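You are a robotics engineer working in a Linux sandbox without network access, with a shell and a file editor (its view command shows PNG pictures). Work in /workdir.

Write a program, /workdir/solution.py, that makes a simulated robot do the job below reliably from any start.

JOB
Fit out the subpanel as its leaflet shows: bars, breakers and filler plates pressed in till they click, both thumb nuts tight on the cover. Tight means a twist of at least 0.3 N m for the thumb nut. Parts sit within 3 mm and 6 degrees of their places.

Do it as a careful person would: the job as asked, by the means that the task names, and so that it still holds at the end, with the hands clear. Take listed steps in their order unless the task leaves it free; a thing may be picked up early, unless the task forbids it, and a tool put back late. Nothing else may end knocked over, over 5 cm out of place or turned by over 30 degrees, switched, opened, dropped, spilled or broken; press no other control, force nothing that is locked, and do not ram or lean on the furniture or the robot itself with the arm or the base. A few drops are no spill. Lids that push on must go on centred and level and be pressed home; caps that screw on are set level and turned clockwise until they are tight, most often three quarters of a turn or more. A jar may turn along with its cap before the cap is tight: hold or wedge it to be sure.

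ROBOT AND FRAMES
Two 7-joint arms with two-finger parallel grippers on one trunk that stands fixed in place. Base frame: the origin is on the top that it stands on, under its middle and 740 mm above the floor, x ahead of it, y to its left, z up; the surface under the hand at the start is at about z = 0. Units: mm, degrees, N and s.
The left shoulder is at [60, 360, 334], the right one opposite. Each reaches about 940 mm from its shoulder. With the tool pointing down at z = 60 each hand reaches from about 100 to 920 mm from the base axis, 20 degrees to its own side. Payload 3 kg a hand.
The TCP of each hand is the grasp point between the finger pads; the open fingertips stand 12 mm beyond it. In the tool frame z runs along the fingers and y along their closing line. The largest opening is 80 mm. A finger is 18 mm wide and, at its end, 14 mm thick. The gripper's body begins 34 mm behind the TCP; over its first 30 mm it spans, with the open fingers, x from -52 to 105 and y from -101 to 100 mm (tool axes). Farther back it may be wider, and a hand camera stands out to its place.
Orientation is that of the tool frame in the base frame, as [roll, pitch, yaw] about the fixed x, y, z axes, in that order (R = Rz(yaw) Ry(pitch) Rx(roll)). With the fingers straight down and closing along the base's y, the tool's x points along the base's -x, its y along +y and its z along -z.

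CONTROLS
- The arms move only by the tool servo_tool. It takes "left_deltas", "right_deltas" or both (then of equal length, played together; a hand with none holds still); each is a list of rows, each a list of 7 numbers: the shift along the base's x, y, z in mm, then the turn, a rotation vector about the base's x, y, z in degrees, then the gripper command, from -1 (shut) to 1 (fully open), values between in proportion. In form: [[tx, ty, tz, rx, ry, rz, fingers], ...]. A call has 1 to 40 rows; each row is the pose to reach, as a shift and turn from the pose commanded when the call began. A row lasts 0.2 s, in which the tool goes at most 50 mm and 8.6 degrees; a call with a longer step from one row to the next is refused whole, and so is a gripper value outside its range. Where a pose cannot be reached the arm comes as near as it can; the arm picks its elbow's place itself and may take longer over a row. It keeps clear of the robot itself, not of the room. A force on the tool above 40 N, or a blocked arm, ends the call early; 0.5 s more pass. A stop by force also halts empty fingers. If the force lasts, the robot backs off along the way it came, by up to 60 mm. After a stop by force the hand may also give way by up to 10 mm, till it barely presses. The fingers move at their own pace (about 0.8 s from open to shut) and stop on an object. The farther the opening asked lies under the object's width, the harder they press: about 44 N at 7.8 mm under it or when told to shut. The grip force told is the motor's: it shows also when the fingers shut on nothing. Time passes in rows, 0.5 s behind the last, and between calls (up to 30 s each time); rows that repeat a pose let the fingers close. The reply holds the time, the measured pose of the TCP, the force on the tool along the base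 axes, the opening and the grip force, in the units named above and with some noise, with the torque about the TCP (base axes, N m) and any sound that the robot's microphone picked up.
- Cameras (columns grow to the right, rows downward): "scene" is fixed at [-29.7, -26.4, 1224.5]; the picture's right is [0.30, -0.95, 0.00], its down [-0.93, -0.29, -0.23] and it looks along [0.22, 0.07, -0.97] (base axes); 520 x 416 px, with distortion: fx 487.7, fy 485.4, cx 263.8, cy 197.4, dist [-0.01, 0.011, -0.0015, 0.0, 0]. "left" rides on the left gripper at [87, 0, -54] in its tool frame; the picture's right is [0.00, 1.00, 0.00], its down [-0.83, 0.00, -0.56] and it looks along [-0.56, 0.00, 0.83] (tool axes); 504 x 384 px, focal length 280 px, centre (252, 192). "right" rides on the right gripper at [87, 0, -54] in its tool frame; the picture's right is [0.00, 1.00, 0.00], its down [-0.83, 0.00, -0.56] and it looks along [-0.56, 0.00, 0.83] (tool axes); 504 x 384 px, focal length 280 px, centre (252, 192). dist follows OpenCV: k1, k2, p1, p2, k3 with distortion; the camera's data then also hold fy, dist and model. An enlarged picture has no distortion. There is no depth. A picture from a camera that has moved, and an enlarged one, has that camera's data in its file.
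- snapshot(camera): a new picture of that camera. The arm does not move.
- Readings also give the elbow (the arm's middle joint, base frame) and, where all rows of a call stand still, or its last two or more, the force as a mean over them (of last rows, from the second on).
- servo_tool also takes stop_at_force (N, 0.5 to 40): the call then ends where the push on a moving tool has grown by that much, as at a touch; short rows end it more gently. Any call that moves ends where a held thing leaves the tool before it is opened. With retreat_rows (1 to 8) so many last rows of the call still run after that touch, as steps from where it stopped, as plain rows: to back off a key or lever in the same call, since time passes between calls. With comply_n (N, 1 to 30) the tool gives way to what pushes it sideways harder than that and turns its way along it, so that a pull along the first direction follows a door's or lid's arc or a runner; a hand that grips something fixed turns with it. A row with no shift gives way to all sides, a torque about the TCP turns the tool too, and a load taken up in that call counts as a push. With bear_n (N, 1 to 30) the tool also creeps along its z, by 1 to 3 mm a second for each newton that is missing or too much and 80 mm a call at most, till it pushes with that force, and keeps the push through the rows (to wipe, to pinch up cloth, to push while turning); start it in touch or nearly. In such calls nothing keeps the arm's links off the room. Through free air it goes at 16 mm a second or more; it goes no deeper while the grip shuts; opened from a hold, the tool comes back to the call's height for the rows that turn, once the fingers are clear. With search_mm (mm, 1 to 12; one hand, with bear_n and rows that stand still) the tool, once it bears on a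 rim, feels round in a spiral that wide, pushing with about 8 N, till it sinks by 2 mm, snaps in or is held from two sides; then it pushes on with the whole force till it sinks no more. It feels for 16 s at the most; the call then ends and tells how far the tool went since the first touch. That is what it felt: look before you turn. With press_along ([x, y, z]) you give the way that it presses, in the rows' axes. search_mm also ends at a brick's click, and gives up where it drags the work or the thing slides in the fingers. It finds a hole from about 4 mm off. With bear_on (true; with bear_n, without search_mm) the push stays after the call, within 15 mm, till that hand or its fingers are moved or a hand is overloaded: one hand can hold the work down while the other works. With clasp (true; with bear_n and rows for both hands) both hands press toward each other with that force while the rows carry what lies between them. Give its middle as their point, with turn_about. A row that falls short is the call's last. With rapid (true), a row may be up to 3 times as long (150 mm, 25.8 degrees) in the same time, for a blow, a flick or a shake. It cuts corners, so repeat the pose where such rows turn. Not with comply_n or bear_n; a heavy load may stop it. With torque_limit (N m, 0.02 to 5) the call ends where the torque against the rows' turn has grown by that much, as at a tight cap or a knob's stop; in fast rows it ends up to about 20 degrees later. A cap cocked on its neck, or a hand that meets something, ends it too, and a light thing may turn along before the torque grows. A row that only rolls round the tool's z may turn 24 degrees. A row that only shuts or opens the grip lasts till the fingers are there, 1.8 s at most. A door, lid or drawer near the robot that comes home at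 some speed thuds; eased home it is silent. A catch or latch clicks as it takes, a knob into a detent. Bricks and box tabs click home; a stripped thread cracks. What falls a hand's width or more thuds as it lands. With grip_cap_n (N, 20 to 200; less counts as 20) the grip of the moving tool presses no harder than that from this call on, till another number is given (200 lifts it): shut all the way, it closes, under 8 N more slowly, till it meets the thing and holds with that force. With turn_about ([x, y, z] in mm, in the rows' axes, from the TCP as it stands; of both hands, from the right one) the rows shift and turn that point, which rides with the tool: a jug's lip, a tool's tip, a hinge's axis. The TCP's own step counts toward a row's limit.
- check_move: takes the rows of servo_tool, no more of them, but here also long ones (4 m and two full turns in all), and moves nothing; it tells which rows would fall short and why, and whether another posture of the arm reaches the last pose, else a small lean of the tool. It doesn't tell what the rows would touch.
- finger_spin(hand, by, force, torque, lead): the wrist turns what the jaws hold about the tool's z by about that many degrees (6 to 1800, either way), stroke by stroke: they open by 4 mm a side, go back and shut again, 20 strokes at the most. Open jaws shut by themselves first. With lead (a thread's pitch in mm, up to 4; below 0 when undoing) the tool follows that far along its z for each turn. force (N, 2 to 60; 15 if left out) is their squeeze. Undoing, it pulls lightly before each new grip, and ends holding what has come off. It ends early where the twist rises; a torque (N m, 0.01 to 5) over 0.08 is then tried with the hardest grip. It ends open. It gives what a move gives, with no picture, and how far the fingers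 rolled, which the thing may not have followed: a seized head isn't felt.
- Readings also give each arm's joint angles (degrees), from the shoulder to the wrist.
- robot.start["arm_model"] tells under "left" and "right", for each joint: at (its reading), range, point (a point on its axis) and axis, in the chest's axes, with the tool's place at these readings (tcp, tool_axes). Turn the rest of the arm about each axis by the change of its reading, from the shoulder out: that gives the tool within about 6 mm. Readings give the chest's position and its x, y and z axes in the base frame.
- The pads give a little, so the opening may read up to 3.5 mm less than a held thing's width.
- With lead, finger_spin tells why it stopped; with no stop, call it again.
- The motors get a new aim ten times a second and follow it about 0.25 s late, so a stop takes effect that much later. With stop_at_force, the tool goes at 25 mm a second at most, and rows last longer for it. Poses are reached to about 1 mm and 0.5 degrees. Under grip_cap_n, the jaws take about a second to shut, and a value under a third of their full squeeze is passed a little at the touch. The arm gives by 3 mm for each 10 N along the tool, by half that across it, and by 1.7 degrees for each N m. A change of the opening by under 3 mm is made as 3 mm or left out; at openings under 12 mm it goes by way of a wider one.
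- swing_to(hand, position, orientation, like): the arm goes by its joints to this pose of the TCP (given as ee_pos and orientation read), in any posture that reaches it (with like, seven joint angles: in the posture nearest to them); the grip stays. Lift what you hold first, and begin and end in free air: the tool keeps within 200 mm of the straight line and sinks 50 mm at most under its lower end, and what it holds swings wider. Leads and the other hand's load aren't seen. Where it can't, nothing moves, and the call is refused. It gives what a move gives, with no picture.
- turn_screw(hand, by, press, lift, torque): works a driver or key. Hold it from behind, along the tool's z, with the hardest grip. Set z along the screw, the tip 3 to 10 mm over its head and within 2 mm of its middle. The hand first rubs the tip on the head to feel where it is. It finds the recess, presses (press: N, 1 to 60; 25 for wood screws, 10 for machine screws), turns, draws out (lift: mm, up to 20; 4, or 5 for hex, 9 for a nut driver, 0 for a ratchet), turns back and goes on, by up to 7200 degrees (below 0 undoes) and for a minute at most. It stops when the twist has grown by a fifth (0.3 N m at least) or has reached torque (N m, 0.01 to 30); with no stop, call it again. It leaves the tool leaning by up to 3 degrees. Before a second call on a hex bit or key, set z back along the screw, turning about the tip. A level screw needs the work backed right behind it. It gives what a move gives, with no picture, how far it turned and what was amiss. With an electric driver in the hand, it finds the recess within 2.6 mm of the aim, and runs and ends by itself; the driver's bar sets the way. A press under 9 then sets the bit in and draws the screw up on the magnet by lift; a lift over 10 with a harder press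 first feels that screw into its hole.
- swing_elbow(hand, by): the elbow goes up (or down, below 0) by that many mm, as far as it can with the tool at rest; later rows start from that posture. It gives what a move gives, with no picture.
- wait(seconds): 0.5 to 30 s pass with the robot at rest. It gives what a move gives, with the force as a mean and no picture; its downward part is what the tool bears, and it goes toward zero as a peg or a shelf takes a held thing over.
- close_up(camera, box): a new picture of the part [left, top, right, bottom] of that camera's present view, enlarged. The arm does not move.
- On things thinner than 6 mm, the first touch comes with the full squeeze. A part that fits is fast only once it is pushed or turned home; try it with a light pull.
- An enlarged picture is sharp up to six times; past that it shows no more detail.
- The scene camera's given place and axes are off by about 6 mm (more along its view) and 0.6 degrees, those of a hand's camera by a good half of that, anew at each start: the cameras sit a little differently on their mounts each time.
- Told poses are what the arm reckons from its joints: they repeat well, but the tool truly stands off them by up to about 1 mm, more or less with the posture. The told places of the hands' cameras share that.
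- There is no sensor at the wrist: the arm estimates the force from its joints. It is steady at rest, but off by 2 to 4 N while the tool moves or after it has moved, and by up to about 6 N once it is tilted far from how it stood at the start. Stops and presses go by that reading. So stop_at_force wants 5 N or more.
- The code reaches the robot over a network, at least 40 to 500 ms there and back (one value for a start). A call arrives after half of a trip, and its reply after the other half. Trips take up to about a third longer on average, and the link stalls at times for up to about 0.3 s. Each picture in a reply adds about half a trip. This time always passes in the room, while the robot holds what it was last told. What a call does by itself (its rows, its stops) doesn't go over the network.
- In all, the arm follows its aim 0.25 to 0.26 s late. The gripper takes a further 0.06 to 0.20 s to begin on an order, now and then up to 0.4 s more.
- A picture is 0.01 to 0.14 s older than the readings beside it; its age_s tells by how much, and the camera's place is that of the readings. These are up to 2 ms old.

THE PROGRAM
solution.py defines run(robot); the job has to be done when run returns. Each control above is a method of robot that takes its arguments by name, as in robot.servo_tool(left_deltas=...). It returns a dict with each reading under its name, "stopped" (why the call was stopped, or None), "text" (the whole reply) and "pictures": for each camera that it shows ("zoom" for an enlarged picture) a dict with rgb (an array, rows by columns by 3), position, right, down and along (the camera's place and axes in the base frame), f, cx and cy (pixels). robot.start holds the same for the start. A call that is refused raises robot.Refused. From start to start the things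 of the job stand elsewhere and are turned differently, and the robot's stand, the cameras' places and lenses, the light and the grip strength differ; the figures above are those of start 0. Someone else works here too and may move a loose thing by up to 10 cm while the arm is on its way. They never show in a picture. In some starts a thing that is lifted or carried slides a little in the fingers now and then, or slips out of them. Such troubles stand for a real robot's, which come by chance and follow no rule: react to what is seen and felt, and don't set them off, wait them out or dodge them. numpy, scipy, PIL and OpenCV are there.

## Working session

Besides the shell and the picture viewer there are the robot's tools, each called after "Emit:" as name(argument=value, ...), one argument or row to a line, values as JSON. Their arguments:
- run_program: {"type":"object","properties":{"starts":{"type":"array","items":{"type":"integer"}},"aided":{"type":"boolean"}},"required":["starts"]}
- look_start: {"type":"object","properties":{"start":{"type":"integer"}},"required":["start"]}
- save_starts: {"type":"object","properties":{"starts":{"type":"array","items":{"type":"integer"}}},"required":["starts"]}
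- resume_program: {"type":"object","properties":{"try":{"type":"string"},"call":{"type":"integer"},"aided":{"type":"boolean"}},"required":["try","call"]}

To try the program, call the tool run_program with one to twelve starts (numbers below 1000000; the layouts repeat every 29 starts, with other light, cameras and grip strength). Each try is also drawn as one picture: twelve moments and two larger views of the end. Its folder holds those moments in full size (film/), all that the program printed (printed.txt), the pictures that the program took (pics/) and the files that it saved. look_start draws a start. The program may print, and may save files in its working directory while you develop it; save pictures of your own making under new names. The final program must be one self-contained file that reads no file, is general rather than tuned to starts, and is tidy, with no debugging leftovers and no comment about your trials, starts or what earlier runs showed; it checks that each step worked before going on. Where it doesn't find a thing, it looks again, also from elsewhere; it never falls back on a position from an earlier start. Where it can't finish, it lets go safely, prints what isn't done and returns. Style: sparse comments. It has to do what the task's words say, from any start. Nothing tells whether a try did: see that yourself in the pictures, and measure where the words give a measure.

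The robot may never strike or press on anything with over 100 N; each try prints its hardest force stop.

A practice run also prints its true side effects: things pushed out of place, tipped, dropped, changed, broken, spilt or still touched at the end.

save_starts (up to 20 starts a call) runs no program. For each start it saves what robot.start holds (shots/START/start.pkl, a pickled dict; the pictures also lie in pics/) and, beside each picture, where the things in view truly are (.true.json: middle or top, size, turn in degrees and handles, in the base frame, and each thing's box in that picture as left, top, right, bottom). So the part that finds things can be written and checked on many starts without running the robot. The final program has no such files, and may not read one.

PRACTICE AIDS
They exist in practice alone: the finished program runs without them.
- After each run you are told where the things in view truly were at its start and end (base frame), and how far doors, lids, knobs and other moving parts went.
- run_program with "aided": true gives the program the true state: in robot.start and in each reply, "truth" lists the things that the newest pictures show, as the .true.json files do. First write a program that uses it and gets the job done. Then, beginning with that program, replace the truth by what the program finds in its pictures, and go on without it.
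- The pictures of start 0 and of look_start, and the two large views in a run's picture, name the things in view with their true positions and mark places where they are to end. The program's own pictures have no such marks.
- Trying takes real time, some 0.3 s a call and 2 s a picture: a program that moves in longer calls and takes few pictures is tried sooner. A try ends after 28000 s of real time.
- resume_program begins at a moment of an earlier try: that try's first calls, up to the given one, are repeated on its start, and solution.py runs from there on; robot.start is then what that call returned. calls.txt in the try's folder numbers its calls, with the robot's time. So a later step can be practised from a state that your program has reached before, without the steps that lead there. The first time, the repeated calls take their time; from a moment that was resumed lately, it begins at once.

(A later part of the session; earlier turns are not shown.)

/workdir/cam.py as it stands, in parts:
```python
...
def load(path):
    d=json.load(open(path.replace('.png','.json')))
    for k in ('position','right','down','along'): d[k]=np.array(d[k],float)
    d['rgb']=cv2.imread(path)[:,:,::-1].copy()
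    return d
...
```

Emit:
run_program(
  starts=[400,401,402,403,404,405,406,407,408,409,410,411],
)

```text
start 400: the program ran to its end; ended at 2131 s after 1080 calls; force stops 0; side effects: none; picture: runs/054_start400/film.png
truly, at the start (base frame, mm): subpanel cover middle [336.0, 569.0, 28.0], turned 27.0 degrees; white neutral bar middle [478.0, 113.0, 7.0], turned -2.0 degrees; green ground bar middle [360.0, -93.0, 7.0], turned 88.0 degrees; white main breaker middle [279.0, -168.0, 25.0], turned -20.0 degrees; red breaker middle [214.0, -333.0, 12.0], turned -76.0 degrees; blue breaker middle [122.0, -20.0, 12.0], turned -86.0 degrees; blue breaker middle [489.0, -1.0, 12.0], turned -5.0 degrees; yellow breaker middle [486.0, -140.0, 12.0], turned -79.0 degrees; red breaker middle [135.0, -178.0, 12.0], turned -149.0 degrees; blue breaker middle [335.0, -344.0, 12.0], turned 149.0 degrees; filler plate middle [247.0, -64.0, 11.0], turned 179.0 degrees; filler plate middle [455.0, -260.0, 11.0], turned 177.0 degrees; thumb nut middle [496.0, 339.0, 9.0], turned -138.0 degrees; thumb nut middle [467.0, 240.0, 9.0], turned -145.0 degrees; cover rest middle [387.0, 466.0, 9.0], turned -88.0 degrees; subpanel leaflet middle [665.0, 216.0, 133.0], turned -91.0 degrees
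truly, at the end (base frame, mm): subpanel cover middle [325.0, 149.0, 75.0], turned -90.0 degrees; white neutral bar middle [273.0, 216.0, 42.0], turned 90.0 degrees; green ground bar middle [273.0, 84.0, 42.0], turned -90.0 degrees; white main breaker middle [353.0, 252.0, 51.0], turned -90.0 degrees; red breaker middle [353.0, 112.0, 51.0], turned -90.0 degrees; blue breaker middle [353.0, 86.0, 51.0], turned -90.0 degrees; blue breaker middle [353.0, 188.0, 51.0], turned -90.0 degrees; yellow breaker middle [353.0, 137.0, 51.0], turned -90.0 degrees; red breaker middle [353.0, 213.0, 51.0], turned -90.0 degrees; blue breaker middle [353.0, 163.0, 51.0], turned -90.0 degrees; filler plate middle [353.0, 34.0, 69.0], turned 90.0 degrees; filler plate middle [353.0, 60.0, 69.0], turned -90.0 degrees; thumb nut middle [305.0, -1.0, 74.0], turned -61.0 degrees; thumb nut middle [305.0, 301.0, 74.0], turned -151.0 degrees
The subpanel is fitted out.

start 401: the program ran to its end; ended at 2265 s after 1023 calls; force stops 0; side effects: none; picture: runs/054_start401/film.png
truly, at the start (base frame, mm): subpanel cover middle [354.0, 585.0, 31.0], turned 13.0 degrees; white neutral bar middle [517.0, 203.0, 7.0], turned 83.0 degrees; green ground bar middle [451.0, 46.0, 7.0], turned 52.0 degrees; white main breaker middle [362.0, -67.0, 25.0], turned -141.0 degrees; red breaker middle [517.0, -148.0, 12.0], turned -155.0 degrees; blue breaker middle [543.0, -37.0, 12.0], turned -114.0 degrees; blue breaker middle [248.0, -105.0, 12.0], turned 98.0 degrees; yellow breaker middle [104.0, -226.0, 12.0], turned 144.0 degrees; red breaker middle [413.0, -216.0, 12.0], turned -56.0 degrees; blue breaker middle [297.0, -215.0, 12.0], turned -133.0 degrees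; filler plate middle [230.0, -308.0, 11.0], turned 58.0 degrees; filler plate middle [139.0, 59.0, 11.0], turned 18.0 degrees; thumb nut middle [528.0, 315.0, 9.0], turned -118.0 degrees; thumb nut middle [204.0, 228.0, 9.0], turned 122.0 degrees; cover rest middle [392.0, 520.0, 9.0], turned -109.0 degrees; subpanel leaflet middle [664.0, 240.0, 133.0], turned -90.0 degrees
truly, at the end (base frame, mm): subpanel cover middle [325.0, 199.0, 75.0], turned -90.0 degrees; white neutral bar middle [273.0, 266.0, 42.0], turned 90.0 degrees; green ground bar middle [273.0, 134.0, 42.0], turned 90.0 degrees; white main breaker middle [353.0, 302.0, 51.0], turned -90.0 degrees; red breaker middle [353.0, 162.0, 51.0], turned -90.0 degrees; blue breaker middle [353.0, 213.0, 51.0], turned -90.0 degrees; blue breaker middle [353.0, 238.0, 51.0], turned -90.0 degrees; yellow breaker middle [353.0, 187.0, 51.0], turned -90.0 degrees; red breaker middle [353.0, 263.0, 51.0], turned -90.0 degrees; blue breaker middle [353.0, 136.0, 51.0], turned -90.0 degrees; filler plate middle [353.0, 84.0, 69.0], turned 90.0 degrees; filler plate middle [353.0, 110.0, 69.0], turned 90.0 degrees; thumb nut middle [305.0, 351.0, 74.0], turned -98.0 degrees; thumb nut middle [305.0, 49.0, 74.0], turned 165.0 degrees
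The subpanel is fitted out.

start 402: the program ran to its end; ended at 2255 s after 1135 calls; force stops 4, the hardest at 41 N; side effects: none; picture: runs/054_start402/film.png
truly, at the start (base frame, mm): subpanel cover middle [335.0, 601.0, 29.0], turned -74.0 degrees; white neutral bar middle [432.0, 237.0, 8.0], turned -96.0 degrees; green ground bar middle [654.0, -57.0, 7.0], turned 108.0 degrees; red breaker middle [479.0, -267.0, 12.0], turned -16.0 degrees; blue breaker middle [415.0, -57.0, 12.0], turned -10.0 degrees; yellow breaker middle [459.0, -149.0, 12.0], turned 26.0 degrees; red breaker middle [182.0, -30.0, 12.0], turned 104.0 degrees; filler plate middle [122.0, -220.0, 11.0], turned 101.0 degrees; thumb nut middle [509.0, 148.0, 9.0], turned 148.0 degrees; thumb nut middle [492.0, 215.0, 9.0], turned 172.0 degrees; subpanel leaflet middle [673.0, 240.0, 133.0], turned -89.0 degrees; cover rest middle [341.0, 532.0, 9.0], turned -99.0 degrees
truly, at the end (base frame, mm): subpanel cover middle [326.0, 200.0, 75.0], turned -90.0 degrees; white main breaker middle [353.0, 302.0, 51.0], turned -90.0 degrees; red breaker middle [353.0, 264.0, 51.0], turned -90.0 degrees; blue breaker middle [353.0, 137.0, 51.0], turned -90.0 degrees; blue breaker middle [353.0, 238.0, 51.0], turned -90.0 degrees; yellow breaker middle [353.0, 187.0, 51.0], turned -90.0 degrees; red breaker middle [353.0, 162.0, 51.0], turned -90.0 degrees; blue breaker middle [353.0, 213.0, 51.0], turned -90.0 degrees; filler plate middle [354.0, 111.0, 69.0], turned -90.0 degrees; filler plate middle [353.0, 85.0, 69.0], turned -90.0 degrees; thumb nut middle [305.0, 351.0, 74.0], turned 146.0 degrees; thumb nut middle [305.0, 49.0, 74.0], turned -102.0 degrees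; cover rest middle [341.0, 532.0, 9.0], turned -99.0 degrees
The subpanel is fitted out.

start 403: the program ran to its end; ended at 2598 s after 1082 calls; force stops 0; side effects: none; picture: runs/054_start403/film.png
truly, at the start (base frame, mm): subpanel cover middle [396.0, 494.0, 31.0], turned 180.0 degrees; white neutral bar middle [490.0, 245.0, 12.0], turned -90.0 degrees; green ground bar middle [476.0, 344.0, 7.0], turned -26.0 degrees; white main breaker middle [320.0, -85.0, 25.0], turned -58.0 degrees; red breaker middle [318.0, -192.0, 12.0], turned 97.0 degrees; blue breaker middle [499.0, 56.0, 12.0], turned -10.0 degrees; blue breaker middle [377.0, -321.0, 12.0], turned -21.0 degrees; yellow breaker middle [556.0, -107.0, 12.0], turned 37.0 degrees; red breaker middle [443.0, -175.0, 12.0], turned -44.0 degrees; blue breaker middle [78.0, 118.0, 12.0], turned 162.0 degrees; filler plate middle [173.0, 220.0, 11.0], turned -127.0 degrees; filler plate middle [76.0, -10.0, 11.0], turned 4.0 degrees; thumb nut middle [448.0, 170.0, 9.0], turned 141.0 degrees; thumb nut middle [536.0, 215.0, 9.0], turned -169.0 degrees; cover rest middle [396.0, 494.0, 9.0], turned -90.0 degrees; subpanel leaflet middle [665.0, 233.0, 133.0], turned -90.0 degrees
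truly, at the end (base frame, mm): subpanel cover middle [326.0, 198.0, 75.0], turned -90.0 degrees; white neutral bar middle [273.0, 266.0, 42.0], turned -90.0 degrees; green ground bar middle [273.0, 134.0, 42.0], turned -90.0 degrees; white main breaker middle [353.0, 302.0, 51.0], turned -90.0 degrees; red breaker middle [353.0, 264.0, 51.0], turned -90.0 degrees; blue breaker middle [353.0, 213.0, 51.0], turned -90.0 degrees; blue breaker middle [353.0, 238.0, 51.0], turned -90.0 degrees; yellow breaker middle [353.0, 187.0, 51.0], turned -90.0 degrees; red breaker middle [353.0, 162.0, 51.0], turned -90.0 degrees; blue breaker middle [353.0, 137.0, 51.0], turned -90.0 degrees; filler plate middle [354.0, 84.0, 69.0], turned 90.0 degrees; filler plate middle [354.0, 110.0, 69.0], turned 90.0 degrees; thumb nut middle [305.0, 49.0, 74.0], turned 95.0 degrees; thumb nut middle [305.0, 351.0, 74.0], turned 86.0 degrees
The subpanel is fitted out.

start 404: the program ran to its end; ended at 1906 s after 900 calls; force stops 0; side effects: none; picture: runs/054_start404/film.png
truly, at the start (base frame, mm): subpanel cover middle [309.0, 583.0, 26.0], turned 129.0 degrees; white neutral bar middle [487.0, 193.0, 7.0], turned -119.0 degrees; green ground bar middle [512.0, 73.0, 7.0], turned 98.0 degrees; white main breaker middle [106.0, 66.0, 25.0], turned 98.0 degrees; red breaker middle [99.0, -149.0, 12.0], turned -22.0 degrees; blue breaker middle [580.0, -122.0, 12.0], turned -150.0 degrees; blue breaker middle [481.0, -211.0, 12.0], turned -166.0 degrees; red breaker middle [439.0, 44.0, 35.0], turned 170.0 degrees; filler plate middle [373.0, -190.0, 11.0], turned -53.0 degrees; filler plate middle [456.0, -112.0, 11.0], turned -50.0 degrees;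 thumb nut middle [476.0, 323.0, 9.0], turned 55.0 degrees; thumb nut middle [529.0, 323.0, 9.0], turned -14.0 degrees; cover rest middle [377.0, 508.0, 9.0], turned -96.0 degrees; subpanel leaflet middle [664.0, 240.0, 133.0], turned -90.0 degrees
truly, at the end (base frame, mm): subpanel cover middle [324.0, 199.0, 75.0], turned -90.0 degrees; green ground bar middle [273.0, 134.0, 42.0], turned 90.0 degrees; white main breaker middle [353.0, 302.0, 51.0], turned -90.0 degrees; red breaker middle [353.0, 162.0, 51.0], turned -90.0 degrees; blue breaker middle [353.0, 137.0, 51.0], turned -90.0 degrees; blue breaker middle [353.0, 238.0, 51.0], turned -90.0 degrees; yellow breaker middle [353.0, 187.0, 51.0], turned -90.0 degrees; red breaker middle [353.0, 264.0, 51.0], turned -90.0 degrees; blue breaker middle [353.0, 213.0, 51.0], turned -90.0 degrees; filler plate middle [353.0, 84.0, 69.0], turned -90.0 degrees; filler plate middle [353.0, 110.0, 69.0], turned 90.0 degrees; thumb nut middle [305.0, 351.0, 74.0], turned 139.0 degrees; thumb nut middle [305.0, 49.0, 74.0], turned -89.0 degrees
The subpanel is fitted out.

start 405: the program ran to its end; ended at 2142 s after 922 calls; force stops 0; side effects: none; picture: runs/054_start405/film.png
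truly, at the start (base frame, mm): subpanel cover middle [328.0, 577.0, 25.0], turned -104.0 degrees; white neutral bar middle [489.0, 216.0, 7.0], turned 30.0 degrees; green ground bar middle [477.0, 36.0, 7.0], turned -125.0 degrees; white main breaker middle [202.0, -82.0, 25.0], turned -145.0 degrees; blue breaker middle [363.0, 5.0, 35.0], turned 109.0 degrees; blue breaker middle [221.0, -264.0, 12.0], turned -82.0 degrees; yellow breaker middle [497.0, -80.0, 12.0], turned -35.0 degrees; red breaker middle [488.0, -173.0, 12.0], turned -97.0 degrees; blue breaker middle [315.0, -150.0, 12.0], turned 135.0 degrees; filler plate middle [322.0, -54.0, 11.0], turned 71.0 degrees; filler plate middle [445.0, -267.0, 11.0], turned 4.0 degrees; thumb nut middle [490.0, 138.0, 9.0], turned 144.0 degrees; thumb nut middle [489.0, 292.0, 9.0], turned 92.0 degrees; subpanel leaflet middle [664.0, 240.0, 133.0], turned -90.0 degrees; cover rest middle [357.0, 516.0, 9.0], turned -89.0 degrees
truly, at the end (base frame, mm): subpanel cover middle [325.0, 199.0, 75.0], turned -90.0 degrees; white neutral bar middle [273.0, 266.0, 42.0], turned 90.0 degrees; green ground bar middle [273.0, 134.0, 42.0], turned 90.0 degrees; white main breaker middle [353.0, 302.0, 51.0], turned -90.0 degrees; red breaker middle [353.0, 162.0, 51.0], turned -90.0 degrees; blue breaker middle [353.0, 238.0, 51.0], turned -90.0 degrees; blue breaker middle [353.0, 136.0, 51.0], turned -90.0 degrees; yellow breaker middle [353.0, 187.0, 51.0], turned -90.0 degrees; red breaker middle [353.0, 264.0, 51.0], turned -90.0 degrees; blue breaker middle [353.0, 213.0, 51.0], turned -90.0 degrees; filler plate middle [353.0, 84.0, 69.0], turned 90.0 degrees; filler plate middle [353.0, 110.0, 69.0],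 turned 90.0 degrees; thumb nut middle [305.0, 351.0, 74.0], turned -115.0 degrees; thumb nut middle [305.0, 49.0, 74.0], turned 170.0 degrees
The subpanel is fitted out.

start 406: the program ran to its end; ended at 2125 s after 926 calls; force stops 0; side effects: none; picture: runs/054_start406/film.png
truly, at the start (base frame, mm): subpanel cover middle [277.0, 601.0, 22.0], turned -58.0 degrees; white neutral bar middle [461.0, -9.0, 7.0], turned 71.0 degrees; green ground bar middle [247.0, -35.0, 7.0], turned 33.0 degrees; white main breaker middle [454.0, -308.0, 25.0], turned 40.0 degrees; red breaker middle [111.0, 35.0, 12.0], turned -62.0 degrees; blue breaker middle [145.0, 169.0, 35.0], turned 157.0 degrees; blue breaker middle [316.0, -134.0, 12.0], turned 99.0 degrees; yellow breaker middle [564.0, 4.0, 12.0], turned 96.0 degrees; red breaker middle [565.0, -130.0, 12.0], turned -36.0 degrees; blue breaker middle [122.0, -76.0, 12.0], turned -119.0 degrees; filler plate middle [458.0, -213.0, 11.0], turned 49.0 degrees; thumb nut middle [216.0, 134.0, 9.0], turned -91.0 degrees; thumb nut middle [460.0, 166.0, 9.0], turned 9.0 degrees; subpanel leaflet middle [652.0, 275.0, 133.0], turned -91.0 degrees; cover rest middle [310.0, 521.0, 9.0], turned -70.0 degrees
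truly, at the end (base frame, mm): subpanel cover middle [325.0, 199.0, 75.0], turned -90.0 degrees; white neutral bar middle [273.0, 266.0, 42.0], turned 90.0 degrees; green ground bar middle [273.0, 134.0, 42.0], turned 90.0 degrees; white main breaker middle [353.0, 302.0, 51.0], turned -90.0 degrees; red breaker middle [353.0, 162.0, 51.0], turned -90.0 degrees; blue breaker middle [353.0, 238.0, 51.0], turned -90.0 degrees; blue breaker middle [353.0, 213.0, 51.0], turned -90.0 degrees; yellow breaker middle [353.0, 187.0, 51.0], turned -90.0 degrees; red breaker middle [353.0, 264.0, 51.0], turned -91.0 degrees; blue breaker middle [353.0, 136.0, 51.0], turned -90.0 degrees; filler plate middle [354.0, 110.0, 69.0], turned 90.0 degrees; filler plate middle [354.0, 84.0, 69.0], turned -90.0 degrees; thumb nut middle [305.0, 49.0, 74.0], turned 164.0 degrees; thumb nut middle [305.0, 351.0, 74.0], turned -167.0 degrees
The subpanel is fitted out.

start 407: the program ran to its end; ended at 2507 s after 1110 calls; force stops 3, the hardest at 44 N; side effects: none; picture: runs/054_start407/film.png
truly, at the start (base frame, mm): subpanel cover middle [304.0, 595.0, 24.0], turned 59.0 degrees; white neutral bar middle [528.0, 253.0, 7.0], turned -84.0 degrees; green ground bar middle [447.0, 96.0, 12.0], turned -94.0 degrees; white main breaker middle [171.0, 88.0, 25.0], turned 139.0 degrees; red breaker middle [537.0, 22.0, 12.0], turned 54.0 degrees; blue breaker middle [236.0, -222.0, 12.0], turned -112.0 degrees; blue breaker middle [493.0, -225.0, 12.0], turned 176.0 degrees; yellow breaker middle [329.0, -76.0, 12.0], turned 150.0 degrees; red breaker middle [612.0, -107.0, 12.0], turned -33.0 degrees; blue breaker middle [283.0, -331.0, 12.0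], turned -99.0 degrees; filler plate middle [431.0, -52.0, 11.0], turned 62.0 degrees; thumb nut middle [474.0, 328.0, 9.0], turned -140.0 degrees; thumb nut middle [453.0, 267.0, 9.0], turned 137.0 degrees; subpanel leaflet middle [670.0, 220.0, 133.0], turned -90.0 degrees; cover rest middle [308.0, 513.0, 9.0], turned -100.0 degrees
truly, at the end (base frame, mm): subpanel cover middle [325.0, 199.0, 75.0], turned -90.0 degrees; white neutral bar middle [273.0, 266.0, 42.0], turned 90.0 degrees; green ground bar middle [273.0, 134.0, 42.0], turned -90.0 degrees; white main breaker middle [353.0, 302.0, 51.0], turned -90.0 degrees; red breaker middle [353.0, 162.0, 51.0], turned -90.0 degrees; blue breaker middle [353.0, 213.0, 51.0], turned -90.0 degrees; blue breaker middle [353.0, 238.0, 51.0], turned -90.0 degrees; yellow breaker middle [353.0, 187.0, 51.0], turned -90.0 degrees; red breaker middle [353.0, 264.0, 51.0], turned -90.0 degrees; blue breaker middle [353.0, 137.0, 51.0], turned -90.0 degrees; filler plate middle [353.0, 110.0, 69.0], turned 90.0 degrees; filler plate middle [353.0, 84.0, 69.0], turned -90.0 degrees; thumb nut middle [305.0, 351.0, 74.0], turned 83.0 degrees; thumb nut middle [305.0, 49.0, 74.0], turned 121.0 degrees
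The subpanel is fitted out.

start 408: the program ran to its end; ended at 2211 s after 1006 calls; force stops 1, the hardest at 40 N; side effects: none; picture: runs/054_start408/film.png
truly, at the start (base frame, mm): subpanel cover middle [251.0, 452.0, 26.0], turned 104.0 degrees; white neutral bar middle [441.0, 200.0, 7.0], turned 84.0 degrees; green ground bar middle [505.0, -6.0, 7.0], turned 53.0 degrees; white main breaker middle [220.0, -207.0, 25.0], turned -163.0 degrees; red breaker middle [154.0, 72.0, 12.0], turned 97.0 degrees; blue breaker middle [544.0, -185.0, 12.0], turned -152.0 degrees; blue breaker middle [241.0, -349.0, 12.0], turned 37.0 degrees; yellow breaker middle [427.0, -111.0, 12.0], turned -150.0 degrees; red breaker middle [469.0, -310.0, 12.0], turned -169.0 degrees; blue breaker middle [410.0, -198.0, 12.0], turned 153.0 degrees; filler plate middle [317.0, -147.0, 11.0], turned 62.0 degrees; filler plate middle [409.0, -391.0, 11.0], turned 109.0 degrees; thumb nut middle [496.0, 202.0, 9.0], turned 154.0 degrees; thumb nut middle [464.0, 92.0, 9.0], turned -122.0 degrees; subpanel leaflet middle [671.0, 108.0, 133.0], turned -90.0 degrees
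truly, at the end (base frame, mm): subpanel cover middle [326.0, 99.0, 75.0], turned -90.0 degrees; white neutral bar middle [273.0, 166.0, 42.0], turned 90.0 degrees; white main breaker middle [353.0, 202.0, 51.0], turned -90.0 degrees; red breaker middle [353.0, 62.0, 51.0], turned -90.0 degrees; blue breaker middle [353.0, 113.0, 51.0], turned -90.0 degrees; blue breaker middle [353.0, 138.0, 51.0], turned -90.0 degrees; yellow breaker middle [353.0, 87.0, 51.0], turned -90.0 degrees; red breaker middle [353.0, 163.0, 51.0], turned -90.0 degrees; blue breaker middle [353.0, 36.0, 51.0], turned -90.0 degrees; filler plate middle [353.0, -16.0, 69.0], turned 90.0 degrees; filler plate middle [354.0, 10.0, 69.0], turned -90.0 degrees; thumb nut middle [305.0, 251.0, 74.0], turned 76.0 degrees; thumb nut middle [305.0, -51.0, 74.0], turned -109.0 degrees
The subpanel is fitted out.

start 409: the program ran to its end; ended at 2224 s after 1100 calls; force stops 0; side effects: none; picture: runs/054_start409/film.png
truly, at the start (base frame, mm): subpanel cover middle [304.0, 543.0, 31.0], turned 170.0 degrees; white neutral bar middle [452.0, 200.0, 7.0], turned 94.0 degrees; green ground bar middle [502.0, -4.0, 7.0], turned 108.0 degrees; white main breaker middle [642.0, 25.0, 25.0], turned 12.0 degrees; red breaker middle [244.0, -226.0, 12.0], turned 11.0 degrees; blue breaker middle [364.0, -98.0, 12.0], turned -118.0 degrees; blue breaker middle [134.0, 24.0, 12.0], turned -141.0 degrees; yellow breaker middle [365.0, -3.0, 12.0], turned 126.0 degrees; red breaker middle [346.0, -213.0, 12.0], turned 116.0 degrees; blue breaker middle [263.0, -355.0, 12.0], turned -134.0 degrees; filler plate middle [131.0, 215.0, 11.0], turned 36.0 degrees; filler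 plate middle [573.0, -223.0, 11.0], turned -27.0 degrees; thumb nut middle [472.0, 372.0, 9.0], turned -177.0 degrees; thumb nut middle [441.0, 305.0, 9.0], turned 35.0 degrees; subpanel leaflet middle [618.0, 308.0, 133.0], turned -89.0 degrees; cover rest middle [334.0, 505.0, 9.0], turned -87.0 degrees
truly, at the end (base frame, mm): subpanel cover middle [325.0, 200.0, 75.0], turned -90.0 degrees; white neutral bar middle [273.0, 266.0, 42.0], turned -90.0 degrees; white main breaker middle [353.0, 302.0, 51.0], turned -91.0 degrees; red breaker middle [353.0, 162.0, 51.0], turned -90.0 degrees; blue breaker middle [353.0, 238.0, 51.0], turned -90.0 degrees; blue breaker middle [353.0, 213.0, 51.0], turned -90.0 degrees; yellow breaker middle [353.0, 187.0, 51.0], turned -90.0 degrees; red breaker middle [353.0, 264.0, 51.0], turned -90.0 degrees; blue breaker middle [353.0, 137.0, 51.0], turned -90.0 degrees; filler plate middle [352.0, 85.0, 69.0], turned 90.0 degrees; filler plate middle [353.0, 111.0, 69.0], turned 90.0 degrees; thumb nut middle [305.0, 351.0, 74.0], turned 43.0 degrees; thumb nut middle [305.0, 49.0, 74.0], turned 64.0 degrees
The subpanel is fitted out.

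start 410: the program ran to its end; ended at 2424 s after 1113 calls; force stops 0; side effects: none; picture: runs/054_start410/film.png
truly, at the start (base frame, mm): subpanel cover middle [416.0, 434.0, 27.0], turned 168.0 degrees; white neutral bar middle [518.0, 28.0, 12.0], turned -82.0 degrees; green ground bar middle [450.0, -84.0, 12.0], turned -100.0 degrees; white main breaker middle [291.0, -327.0, 25.0], turned -42.0 degrees; blue breaker middle [652.0, -248.0, 12.0], turned 42.0 degrees; blue breaker middle [540.0, -208.0, 12.0], turned -44.0 degrees; yellow breaker middle [466.0, -374.0, 12.0], turned 40.0 degrees; red breaker middle [447.0, -181.0, 12.0], turned 112.0 degrees; blue breaker middle [271.0, -532.0, 12.0], turned -172.0 degrees; filler plate middle [367.0, -228.0, 11.0], turned 14.0 degrees; thumb nut middle [442.0, 56.0, 9.0], turned -144.0 degrees; thumb nut middle [451.0, 190.0, 9.0], turned 29.0 degrees; subpanel leaflet middle [664.0, 40.0, 133.0], turned -90.0 degrees
truly, at the end (base frame, mm): subpanel cover middle [325.0, -1.0, 75.0], turned -90.0 degrees; white neutral bar middle [273.0, 66.0, 42.0], turned 90.0 degrees; green ground bar middle [273.0, -66.0, 42.0], turned -90.0 degrees; white main breaker middle [353.0, 102.0, 51.0], turned -90.0 degrees; red breaker middle [353.0, -38.0, 51.0], turned -90.0 degrees; blue breaker middle [353.0, 13.0, 51.0], turned -90.0 degrees; blue breaker middle [353.0, 38.0, 51.0], turned -90.0 degrees; yellow breaker middle [353.0, -13.0, 51.0], turned -90.0 degrees; red breaker middle [353.0, 63.0, 51.0], turned -90.0 degrees; blue breaker middle [353.0, -64.0, 51.0], turned -90.0 degrees; filler plate middle [353.0, -90.0, 69.0], turned 90.0 degrees; filler plate middle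 [353.0, -116.0, 69.0], turned -90.0 degrees; thumb nut middle [305.0, -151.0, 74.0], turned 142.0 degrees; thumb nut middle [305.0, 151.0, 74.0], turned 109.0 degrees
The subpanel is fitted out.

start 411: the program ran to its end; ended at 2269 s after 1038 calls; force stops 0; side effects: none; picture: runs/054_start411/film.png
truly, at the start (base frame, mm): subpanel cover middle [393.0, 627.0, 24.0], turned -105.0 degrees; white neutral bar middle [441.0, 271.0, 8.0], turned -73.0 degrees; green ground bar middle [501.0, 35.0, 7.0], turned -174.0 degrees; white main breaker middle [605.0, -58.0, 25.0], turned -44.0 degrees; red breaker middle [178.0, -209.0, 12.0], turned -82.0 degrees; yellow breaker middle [461.0, -263.0, 12.0], turned -173.0 degrees; red breaker middle [268.0, -324.0, 12.0], turned 53.0 degrees; blue breaker middle [468.0, -94.0, 12.0], turned 83.0 degrees; filler plate middle [160.0, 10.0, 11.0], turned -170.0 degrees; filler plate middle [152.0, -66.0, 11.0], turned 63.0 degrees; thumb nut middle [471.0, 148.0, 9.0], turned 161.0 degrees; thumb nut middle [503.0, 309.0, 9.0], turned 60.0 degrees; cover rest middle [389.0, 525.0, 9.0], turned -104.0 degrees; subpanel leaflet middle [659.0, 289.0, 133.0], turned -90.0 degrees
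truly, at the end (base frame, mm): subpanel cover middle [326.0, 198.0, 75.0], turned -90.0 degrees; white neutral bar middle [273.0, 266.0, 42.0], turned 90.0 degrees; green ground bar middle [273.0, 134.0, 42.0], turned -90.0 degrees; white main breaker middle [353.0, 302.0, 51.0], turned -90.0 degrees; red breaker middle [353.0, 162.0, 51.0], turned -90.0 degrees; blue breaker middle [353.0, 213.0, 51.0], turned -90.0 degrees; blue breaker middle [353.0, 238.0, 51.0], turned -90.0 degrees; yellow breaker middle [353.0, 187.0, 51.0], turned -90.0 degrees; red breaker middle [353.0, 264.0, 51.0], turned -90.0 degrees; blue breaker middle [353.0, 136.0, 51.0], turned -90.0 degrees; filler plate middle [354.0, 110.0, 69.0], turned 90.0 degrees; filler plate middle [354.0, 84.0, 69.0], turned 90.0 degrees; thumb nut middle [305.0, 49.0, 74.0], turned 125.0 degrees; thumb nut middle [305.0, 351.0, 74.0], turned -123.0 degrees
The subpanel is fitted out.
```

```bash
cd /workdir; ls runs/054_start402 runs/054_start402/film; ls runs/054_start402/pics | wc -l; for s in 400 401 402 403 404 405 406 407 408 409 410 411; do echo "== $s: $(cat runs/054_start$s/printed.txt)"; done; head -30 runs/054_start402/calls.txt
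```

```text
runs/054_start402:
calls.txt
film
film.png
pics
printed.txt
solution.py

runs/054_start402/film:
00_0s.png
01_58s.png
02_130s.png
03_213s.png
04_344s.png
05_535s.png
06_819s.png
07_1016s.png
08_1253s.png
09_1550s.png
10_1916s.png
11_2255s.png
500
== 400: The subpanel is fitted out.
== 401: The subpanel is fitted out.
== 402: The subpanel is fitted out.
== 403: The subpanel is fitted out.
== 404: The subpanel is fitted out.
== 405: The subpanel is fitted out.
== 406: The subpanel is fitted out.
== 407: The subpanel is fitted out.
== 408: The subpanel is fitted out.
== 409: The subpanel is fitted out.
== 410: The subpanel is fitted out.
== 411: The subpanel is fitted out.
1 2.0 s swing_to
2 3.0 s wait
3 4.8 s swing_to
4 5.9 s wait
5 5.9 s snapshot
6 8.2 s swing_to
7 9.3 s wait
8 11.2 s swing_to
9 12.2 s wait
10 12.3 s snapshot
11 18.6 s swing_to
12 19.7 s wait
13 21.9 s swing_to
14 23.0 s wait
15 23.1 s snapshot
16 24.2 s swing_to
17 25.3 s wait
18 25.4 s snapshot
19 36.3 s swing_to
20 37.4 s wait
21 41.4 s swing_to
22 42.5 s wait
23 42.5 s snapshot
24 42.6 s close_up
25 42.8 s close_up
26 50.3 s swing_to
27 51.4 s wait
28 51.4 s snapshot
29 51.5 s close_up
30 51.7 s close_up
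```

View /workdir/runs/054_start402/film.png

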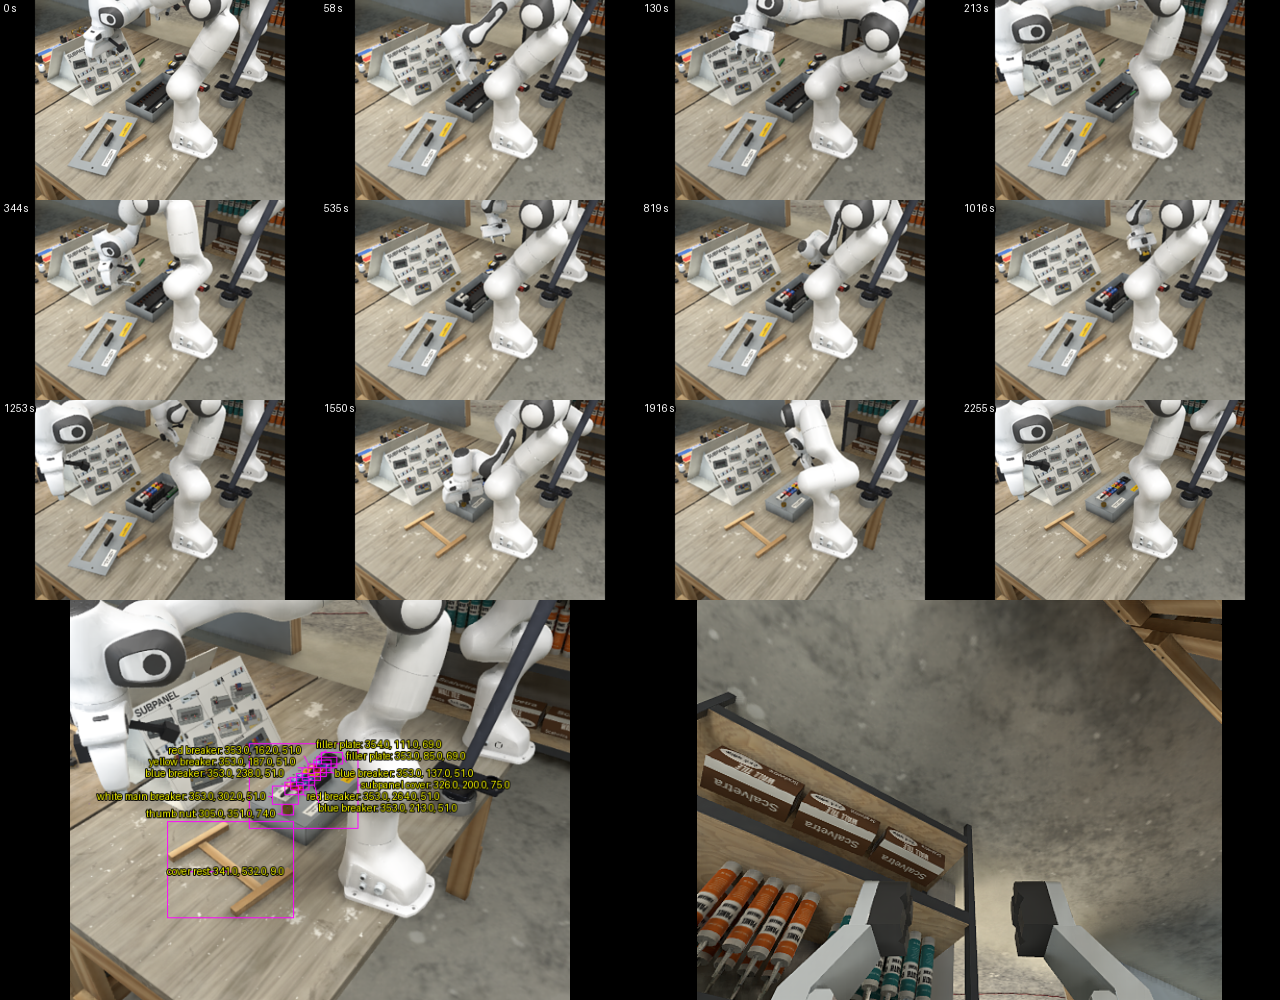

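```bash
cd /workdir && ls runs/054_start402/pics | head -20; ls runs/054_start402/pics | tail -20; cat runs/054_start402/pics/$(ls runs/054_start402/pics | grep json | head -3 | tail -1); echo; cat mont.py; cat src/k_job* | head -330
```

```text
000_left.json
000_left.png
000_right.json
000_right.png
000_scene.json
000_scene.png
006_left.json
006_left.png
012_right.json
012_right.png
018_left.json
018_left.png
022_left.json
022_left.png
029_right.json
029_right.png
030_zoom.json
030_zoom.png
031_zoom.json
031_zoom.png
895_zoom.json
895_zoom.png
951_zoom.json
951_zoom.png
958_zoom.json
958_zoom.png
963_zoom.json
963_zoom.png
965_zoom.json
965_zoom.png
971_zoom.json
971_zoom.png
979_zoom.json
979_zoom.png
986_zoom.json
986_zoom.png
991_right.json
991_right.png
992_zoom.json
992_zoom.png
{"position": [-377.9, 1160.2, 931.6], "right": [-0.8171, -0.5766, 0.0], "down": [-0.3495, 0.4953, -0.7954], "along": [0.4586, -0.6498, -0.6061], "f": 564.3, "cx": 263.8, "cy": 197.4, "fy": 561.7, "dist": [-0.01, 0.011, -0.0015, 0.0, 0], "model": "radial", "age_s": 0.083}
import sys, cv2, numpy as np
def mont(ims, cols, out, scale=1.0):
    ims=[cv2.imread(i) if isinstance(i,str) else i for i in ims]
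    h=max(i.shape[0] for i in ims); w=max(i.shape[1] for i in ims)
    rows=(len(ims)+cols-1)//cols
    M=np.zeros((rows*h,cols*w,3),np.uint8)
    for k,i in enumerate(ims):
        r,c=divmod(k,cols); M[r*h:r*h+i.shape[0],c*w:c*w+i.shape[1]]=i
    if scale!=1: M=cv2.resize(M,None,fx=scale,fy=scale,interpolation=cv2.INTER_AREA if scale<1 else cv2.INTER_CUBIC)
    cv2.imwrite(out,M)
if __name__=='__main__':
    mont(sys.argv[4:],int(sys.argv[2]),sys.argv[1],float(sys.argv[3]))


# ---------------------------------------------------------------- the job

# The leaflet's steps: each part, and where it goes in the subpanel's frame.
STEPS = [("white bar", (-HOLDER_X, HOLDER_Y, HOLDER_Z)),
         ("green bar", (HOLDER_X, HOLDER_Y, HOLDER_Z)),
         ("main breaker", (SLOTS[:2].mean(), ROW_Y, PLATE_Z)),
         *[(f"{colour} breaker", (x, ROW_Y, PLATE_Z)) for colour, x in zip(("red", "blue", "blue", "yellow", "red", "blue"), SLOTS[2:])],
         ("cover", (0, 0, RIM_Z + 1)),
         *[("thumb nut", (x, STUD_Y, RIM_Z + 4)) for x in (-STUD_X, STUD_X)],
         *[("filler plate", (x + 1, ROW_Y, RIM_Z - 3.5)) for x in SLOTS[8:]]]
LEAD_IN = {"bar": 14, "breaker": 17, "cover": 28, "nut": 22, "plate": 12}
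PRESS_SPOTS = {"bar": (0, 24), "breaker": (24, 58), "plate": (0, 22)}  # opening of the fingertips, and height on the part
STROKE, TIGHT, FIRM = 170.0, 0.35, 0.55  # a nut that has stopped three strokes in a row gets a last, firmer one


class Fitter(Handler):
    """Works through the leaflet."""

    def __init__(self, robot):
        super().__init__(robot, [name for name, _ in STEPS])
        self.faults, self.latched = [], []

    def puts(self, part, place, choices):
        """The ways in which an arm can put the part in its place with one of these grasps."""
        seats = twins(part.at(self.panel.pose @ shift(*place)))
        return holds(self.arms, [(seat, grasp) for grasp in choices if can_seat(part, grasp) for seat in seats], self.things, 6, 0.2)

    def aim(self, arm, target):
        """The tool pose that brings the load to the target, as it now sits in the fingers."""
        self.gauge(arm)
        if not can_seat(arm.load, arm.grasp):
            raise Setback(f"the {arm.load.name} has slid in the fingers")
        return target @ inverse(arm.load.pose)

    def lower(self, arm, tool, force):
        """Lowers the load into its seat, feeling round for it if it lands on an edge; tells whether it is nearly home."""
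        arm.feel(above(tool, -3), 1, 7)
        for search in ({}, {"search_mm": 3}):
            if arm.pose[2, 3] > tool[2, 3] + 4:
                arm.bear(force, **search)
        return arm.pose[2, 3] <= tool[2, 3] + 4

    def click(self, arm, snaps):
        """Presses down slowly, more firmly each time, till more latches than this have been heard to snap."""
        for force in (26, 32, 36):
            if self.sounds["snap"] == snaps:
                arm.ease()
                arm.feel(above(arm.pose, -force / 2), 1, force)

    def press_home(self, arm, tool):
        snaps = self.sounds["snap"]
        if self.lower(arm, tool, 16):
            self.click(arm, snaps)
        arm.ease()
        if self.sounds["snap"] == snaps or arm.pose[2, 3] > tool[2, 3] + 8:
            raise Setback(f"the {arm.load.name} did not click")

    def lay_on(self, arm, tool):
        seated = self.lower(arm, tool, 12)
        arm.ease()
        if not seated:
            raise Setback("the cover did not go over the studs")
        arm.feel(shift(*1.5 * self.panel.pose[:3, 0]) @ arm.pose, 0.5, 6)  # its play goes to the side of the filler plates
        arm.ease()

    def screw_on(self, arm, tool):
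        stud = (tool @ arm.load.pose)[:2, 3]
        arm.feel(above(tool, 5), 0.5, 6)
        arm.bear(10, search_mm=3)
        arm.twist(90, 16, bear_n=6, turn_about=(arm.held.middle - arm.pose[:3, 3]).tolist())
        arm.ease()
        self.gauge(arm)
        if arm.held.pose[2, 3] > STUD_TOP - 5:
            raise Setback("the thumb nut did not go onto its stud")
        nut = self.release(arm, 9)
        spare = arm.chain.high[6] - 20 - arm.joints[6] - STROKE
        start = turn(Z, np.clip(-spare, 90, STROKE) + between(DOWN, arm.pose)[5]) @ DOWN
        start[:3, 3] = *(stud + nut.middle[:2]) / 2, RIM_Z + 25.5  # the fingertips pass over the breakers
        for _ in range(2):
            arm.move(start, hold=1)
        stops = 0
        for _ in range(25):
            arm.grip(0)
            if arm.width < 20:
                self.doubts.append(nut)
                raise Setback("the thumb nut came off its stud")
            stopped = arm.twist(STROKE, torque_limit=TIGHT) if stops < 3 else arm.twist(60, torque_limit=FIRM)
            arm.grip(35)
            if stops == 3:
                return
            stops = stops + 1 if "torque" in (stopped or "") else 0
            arm.twist(-between(arm.pose, start)[5], hold=1)
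        self.faults.append("a thumb nut was not felt to get tight")

    def seat(self, put, place):
        arm, part, kind, target = put.arm, put.arm.load, put.arm.load.kind, put.pose
        with self.working(arm, target @ inverse(arm.load.pose)):
            self.aim(arm, target)
            aside = shift(*3 * self.panel.pose[:3, 0] * (kind in ("breaker", "plate")))
            for height in (75, LEAD_IN[kind] + 5):
                arm.feel(above(aside @ target @ inverse(arm.load.pose), height), hold=1)
            tool = self.aim(arm, target)
            arm.feel(above(tool, LEAD_IN[kind]), 2, 15, hold=2)
            if arm.pose[2, 3] > tool[2, 3] + LEAD_IN[kind] + 8:
                raise Setback(f"something is in the way of the {arm.load.name}")
            {"cover": self.lay_on, "nut": self.screw_on}.get(kind, self.press_home)(arm, tool)
            if arm.load:
                self.release(arm, 8)
            self.panel.shape = self.panel.shape.joined(part.shape, place)
            self.wanted[part.name] -= 1
            if kind in PRESS_SPOTS:
                self.latched.append(part.at(target))

    def next_moves(self, name, arm, grasp, puts):
        """How many more grasps the part needs before it goes in, and the next one, unless the part is first set down."""
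        for put in puts:
            if put.arm is arm and put.grasp is grasp:
                return 0, put
        if stands_it_up(name, grasp):
            return 1, None
        if name.endswith("breaker"):
            return 2, None
        upright = Thing(name, np.eye(4))
        stands = [Hold(2, arm.other, take, upright.pose) for take in grasps(name) if can_seat(upright, take)]
        for (moves, takes), least in itertools.product(((1.6, puts), (2.6, stands)), (12, 7, 3)):
            for take in takes:
                if take.arm is not arm and elbow_room(grasp, take.grasp) > least:
                    return moves - least / 20, take
        return 3, None

    def best_pick(self, part, puts):
        found = picks(self.arms, part, grasps(part.name) + top_grasps(part, SKEWS), self.others(part), 2.5)
        for pick in found if puts else ():
            moves, put = self.next_moves(part.name, pick.arm, pick.grasp.square or pick.grasp, puts)
            pick.cost += 5 * moves + (put or puts[0]).cost
        return min(found, key=COST, default=None)

    def restage(self, arm, puts):
        """Sets the load down so that the next grasp is as good as can be."""
        part, upright, spots = arm.load, stands_it_up(arm.load.name, arm.grasp), self.free_spots(arm.load)
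        rests = [rest for rest, _ in RESTS.get(part.kind, [(np.eye(4), 1)]) if np.abs(rest).max(0).min() > 0.97]
        as_held, found = DOWN @ part.pose, []
        for rest in [*rests, as_held]:
            if found and (upright or rest is as_held):
                break
            poses = [squared(part.at(settled(part.shape, twin @ shift(*-part.shape.middle)))) for twin in twins(part.at(rest))[:2]]
            if rest is as_held:
                poses = [max(above(rest, 14), settled(part.shape, rest), key=lambda pose: pose[2, 3])]
            poses = np.array([shift(*spot[:2]) @ turn(Z, yaw) @ pose for spot in spots for yaw in range(0, 360, 30) for pose in poses])
            poses = poses[gaps(poses, part.shape, self.others(BENCH)) > 12][:120]
            for drop in holds([arm], [(pose, arm.grasp) for pose in poses], self.things, 14, -1)[:10 if upright else 5]:
                pick = self.best_pick(part.at(drop.pose), puts)
                drop.cost += (pick.cost if pick else 50) + apart(arm.held.pose, drop.pose)[1] / 200
                found.append(drop)
        if not found:
            raise Setback(f"no place to set the {part.name} down")
        self.set_down(arm, min(found, key=COST).pose)

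    def fetch(self, name, puts):
        """Picks up a part of this name, or else slides one to where it can be picked up, or else clears its neighbour away."""
        parts = self.named(name)
        for part in parts:
            part.pose = lined_up(part, min(self.others(BENCH, part), key=lambda thing: thing.distance(part.middle)))
        choices = [(pick, part) for part in parts if (pick := self.best_pick(part, puts))]
        if choices:
            return self.pick(*min(choices, key=lambda choice: choice[0].cost))
        for part in parts:
            if way := best_drag(self.arms, part, self.others(part)):
                return self.drag(part, *way)
        for other in sorted(self.named(*KEY_PAINTS), key=lambda other: parts[0].distance(other.middle)):
            if parts[0].distance(other.middle) < 200 and (pick := self.best_pick(other, [])):
                return self.pick(pick, other)
        for part in parts:
            self.forget(part)
        raise Setback(f"no way to get hold of the {name}")

    def advance(self, name, place):
        """Makes the next move toward putting a part in its place."""
        arm = next((arm for arm in self.arms if arm.load), None)
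        if arm:
            self.check_load(arm)
            if arm.load.name != name:
                return self.restage(arm, [])
        puts = self.puts(Thing(name, np.eye(4)), place, grasps(name) + ([arm.grasp] if arm else []))
        if not arm:
            self.account(name)
            return self.fetch(name, puts)
        moves, put = self.next_moves(name, arm, arm.grasp, puts)
        arm.tries += 1
        if not put or arm.tries > 2:
            self.restage(arm, puts)
        elif moves:
            self.hand_over(arm, put.grasp)
        else:
            self.seat(put, place)

    def press_again(self, part):
        (opening, height), snaps = PRESS_SPOTS[part.kind], self.sounds["snap"]
        ways = [(part.pose, Grasp(shift(z=height + 12) @ turn(Z, yaw) @ DOWN, opening)) for yaw in (0, 180)]
        for press in holds(self.arms, ways, self.things, 0, -3)[:1]:
            arm, tool = press.arm, press.pose @ press.grasp.pose
            with contextlib.suppress(Setback), self.working(arm, tool):
                arm.grip(opening)
                if not arm.feel(above(tool, 16), hold=2) and arm.feel(above(tool, -5), 1, 7):
                    self.click(arm, snaps)
                    arm.ease()

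    def unlatched(self):
        return len(self.latched) - self.sounds["snap"] + self.sounds["pop"]

    def secure(self, place):
        """Presses the fitted parts, the nearest first, till as many latches have snapped again as were heard to pop open."""
        spot = apply(self.panel.pose, place)
        parts = sorted((part for part in self.latched if part.kind != "bar" or self.wanted["cover"]), key=lambda part: part.distance(spot))
        for part in parts[:3] + parts * 2:
            if self.unlatched() > 0:
                self.press_again(part)
        if self.unlatched() > 0:
            self.faults.append("a part was heard to pop loose and did not click in again")
        self.sounds["snap"] += self.unlatched()

    def put_in(self, name, place):
        count, trouble = self.wanted[name], "it took too many moves"
        for arm in self.arms:
            arm.failed, arm.refused = [], []
        self.searches = 0
        for _ in range(30):
            try:
                self.advance(name, place)
            except Setback as setback:
                trouble = setback
            if self.wanted[name] < count:
                return self.secure(place)
        raise Setback(trouble)

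    def stand_back(self):
        for arm in self.arms * 4:
            with contextlib.suppress(Setback):
                self.check_load(arm)
                if arm.load:
                    self.restage(arm, [])
        for arm in self.arms:
            if arm.load:
                with contextlib.suppress(Setback), arm.dip():
                    arm.feel(above(arm.pose, -arm.pose[2, 3]), force=7)
                    self.things.append(self.release(arm))
        for arm in self.arms * 2:
            with contextlib.suppress(Setback):
                arm.park()


def run(robot):
    fitter, steps = Fitter(robot), list(STEPS)
    try:
        fitter.get_bearings()
        while steps:
            fitter.put_in(*steps[0])
            steps.pop(0)
    except Setback as setback:
        fitter.faults.append(f"{setback}, so these are not fitted: {', '.join(name for name, _ in steps)}")
    fitter.stand_back()
    print(f"Not done: {'; '.join(fitter.faults)}." if fitter.faults else "The subpanel is fitted out.")
```

```bash
cd /workdir && cat > tmp/barcheck.py <<'E'
import sys, json, glob, os, numpy as np, cv2
sys.path.insert(0,'/workdir')
from mont import mont
def proj(c,p):
    d=np.array(p)-c['position']; z=d@np.array(c['along'])
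    return np.array([c['cx']+c['f']*(d@np.array(c['right']))/z, c['cy']+c.get('fy',c['f'])*(d@np.array(c['down']))/z]), z
for s,py in [(402,200),(404,200),(408,100),(409,200)]:
    out=[]
    for j in sorted(glob.glob(f'runs/054_start{s}/pics/*.json'), key=lambda n:int(os.path.basename(n).split('_')[0])):
        c=json.load(open(j))
        if 'position' not in c: continue
        im=cv2.imread(j[:-5]+'.png'); h,w=im.shape[:2]
        ok=[]
        for dy in (66,-66):
            (u,v),z=proj(c,(273,py+dy,42))
            ok.append(0<z<520 and 20<u<w-20 and 20<v<h-20)
        if any(ok): out.append((os.path.basename(j)[:-5],[int(o) for o in ok]))
    print(s,' '.join(f"{n}{o[0]}{o[1]}" for n,o in out))
E
python3 tmp/barcheck.py
```

```text
402 006_left11 012_right11 018_left10 029_right11 030_zoom10 031_zoom01 035_right11 036_zoom11 037_zoom01 041_right11 042_zoom10 043_zoom01 046_right11 047_zoom10 048_zoom11 052_right11 053_zoom10 054_zoom11 057_right11 058_zoom10 059_zoom01 067_left11 068_zoom10 069_zoom01 074_left11 075_zoom10 076_zoom11 081_left11 082_zoom10 083_zoom01 086_left11 087_zoom10 088_zoom01 093_left11 094_zoom11 095_zoom01 100_left11 101_zoom10 102_zoom01 106_left10 116_left10 126_left11 135_right11 146_right01 169_right01 219_left11 241_zoom01 249_zoom11 256_zoom11 260_zoom10 285_zoom11 301_zoom01 304_zoom01 326_zoom11 330_zoom10 377_zoom10 380_zoom10 469_zoom01 472_zoom01 495_zoom01 497_zoom01 503_zoom01 558_zoom10 562_zoom10 582_zoom01 585_zoom01 591_zoom11 605_zoom10 608_zoom10 683_zoom11 686_zoom10 732_zoom01 734_zoom01 740_zoom11 755_zoom11 759_zoom11 783_zoom11 786_zoom11 963_zoom01 1148_zoom01 1188_zoom11 1191_zoom01
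404 006_left11 012_right11 029_right11 030_zoom10 031_zoom01 035_right11 036_zoom11 037_zoom01 041_right11 042_zoom10 043_zoom01 047_right11 048_zoom10 049_zoom11 052_right11 053_zoom10 055_zoom01 058_right11 059_zoom11 060_zoom01 068_left11 069_zoom10 070_zoom01 075_left11 076_zoom10 077_zoom11 082_left11 083_zoom10 084_zoom01 087_left11 088_zoom10 089_zoom01 094_left11 095_zoom11 096_zoom01 101_left11 102_zoom10 103_zoom01 107_left10 120_left10 133_left11 141_right11 150_right01 165_right01 195_left10 218_zoom01 226_zoom11 234_zoom11 238_zoom10 263_left01 283_zoom01 291_zoom11 297_zoom11 301_zoom01 394_zoom10 418_zoom10 421_zoom10 444_zoom01 446_zoom01 452_zoom01 467_zoom10 470_zoom10 493_zoom01 495_zoom01 502_zoom01 516_zoom10 519_zoom10 571_zoom10 575_zoom10 650_zoom11 653_zoom10 704_right01 723_zoom01 726_zoom01 748_zoom11 751_zoom11 772_zoom10 775_zoom11 778_zoom10 924_zoom11 928_zoom10
408 006_left11 012_right11 029_right11 030_zoom10 031_zoom01 035_right11 036_zoom11 037_zoom01 041_right11 042_zoom10 043_zoom01 047_right11 048_zoom10 049_zoom01 053_right11 054_zoom10 055_zoom01 059_right11 060_zoom10 061_zoom11 064_right11 066_zoom10 067_zoom01 070_right11 071_zoom10 072_zoom11 080_left11 081_zoom10 082_zoom01 086_left11 087_zoom10 088_zoom11 094_left11 095_zoom10 096_zoom01 101_left11 102_zoom10 103_zoom01 106_left11 107_zoom10 108_zoom01 112_left11 113_zoom11 114_zoom01 117_left11 118_zoom10 119_zoom01 124_left11 125_zoom11 126_zoom01 146_left11 158_left11 164_right11 189_right01 268_zoom11 272_zoom10 312_zoom01 315_zoom01 362_zoom11 364_zoom11 370_zoom11 386_zoom11 389_zoom10 412_zoom11 414_zoom11 420_zoom11 435_zoom11 438_zoom11 464_zoom01 466_zoom01 473_zoom01 487_zoom10 490_zoom10 537_zoom11 539_zoom11 546_zoom11 560_zoom01 563_zoom01 633_zoom10 637_zoom10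 705_zoom10 708_zoom10 781_zoom11 784_zoom11 809_zoom11 812_zoom11 940_zoom01 1034_zoom10 1037_zoom10 1057_zoom11 1060_zoom01
409 006_left11 012_right11 029_right11 030_zoom10 031_zoom01 035_right11 036_zoom11 037_zoom11 041_right11 042_zoom10 043_zoom01 046_right11 047_zoom10 048_zoom11 052_right11 053_zoom10 054_zoom01 057_right11 058_zoom10 059_zoom11 067_left11 068_zoom10 069_zoom01 074_left11 075_zoom10 076_zoom11 081_left11 082_zoom10 083_zoom01 086_left11 087_zoom10 088_zoom01 093_left11 094_zoom11 095_zoom01 100_left11 101_zoom10 102_zoom01 106_left10 116_left11 126_left11 134_right11 227_zoom01 235_zoom11 244_zoom11 247_zoom10 278_zoom01 285_zoom11 291_zoom11 295_zoom01 336_zoom01 338_zoom01 344_zoom01 442_zoom10 446_zoom10 499_zoom10 502_zoom10 576_zoom10 579_zoom10 668_zoom10 671_zoom10 694_zoom01 696_zoom01 702_zoom11 716_zoom10 719_zoom10 764_zoom01 766_zoom01 772_zoom11 786_zoom11 789_zoom11 815_zoom11 819_zoom11 866_right01 916_zoom11 919_zoom10 984_zoom01 1079_zoom10 1082_zoom10 1132_zoom01 1154_zoom11 1158_zoom01
```

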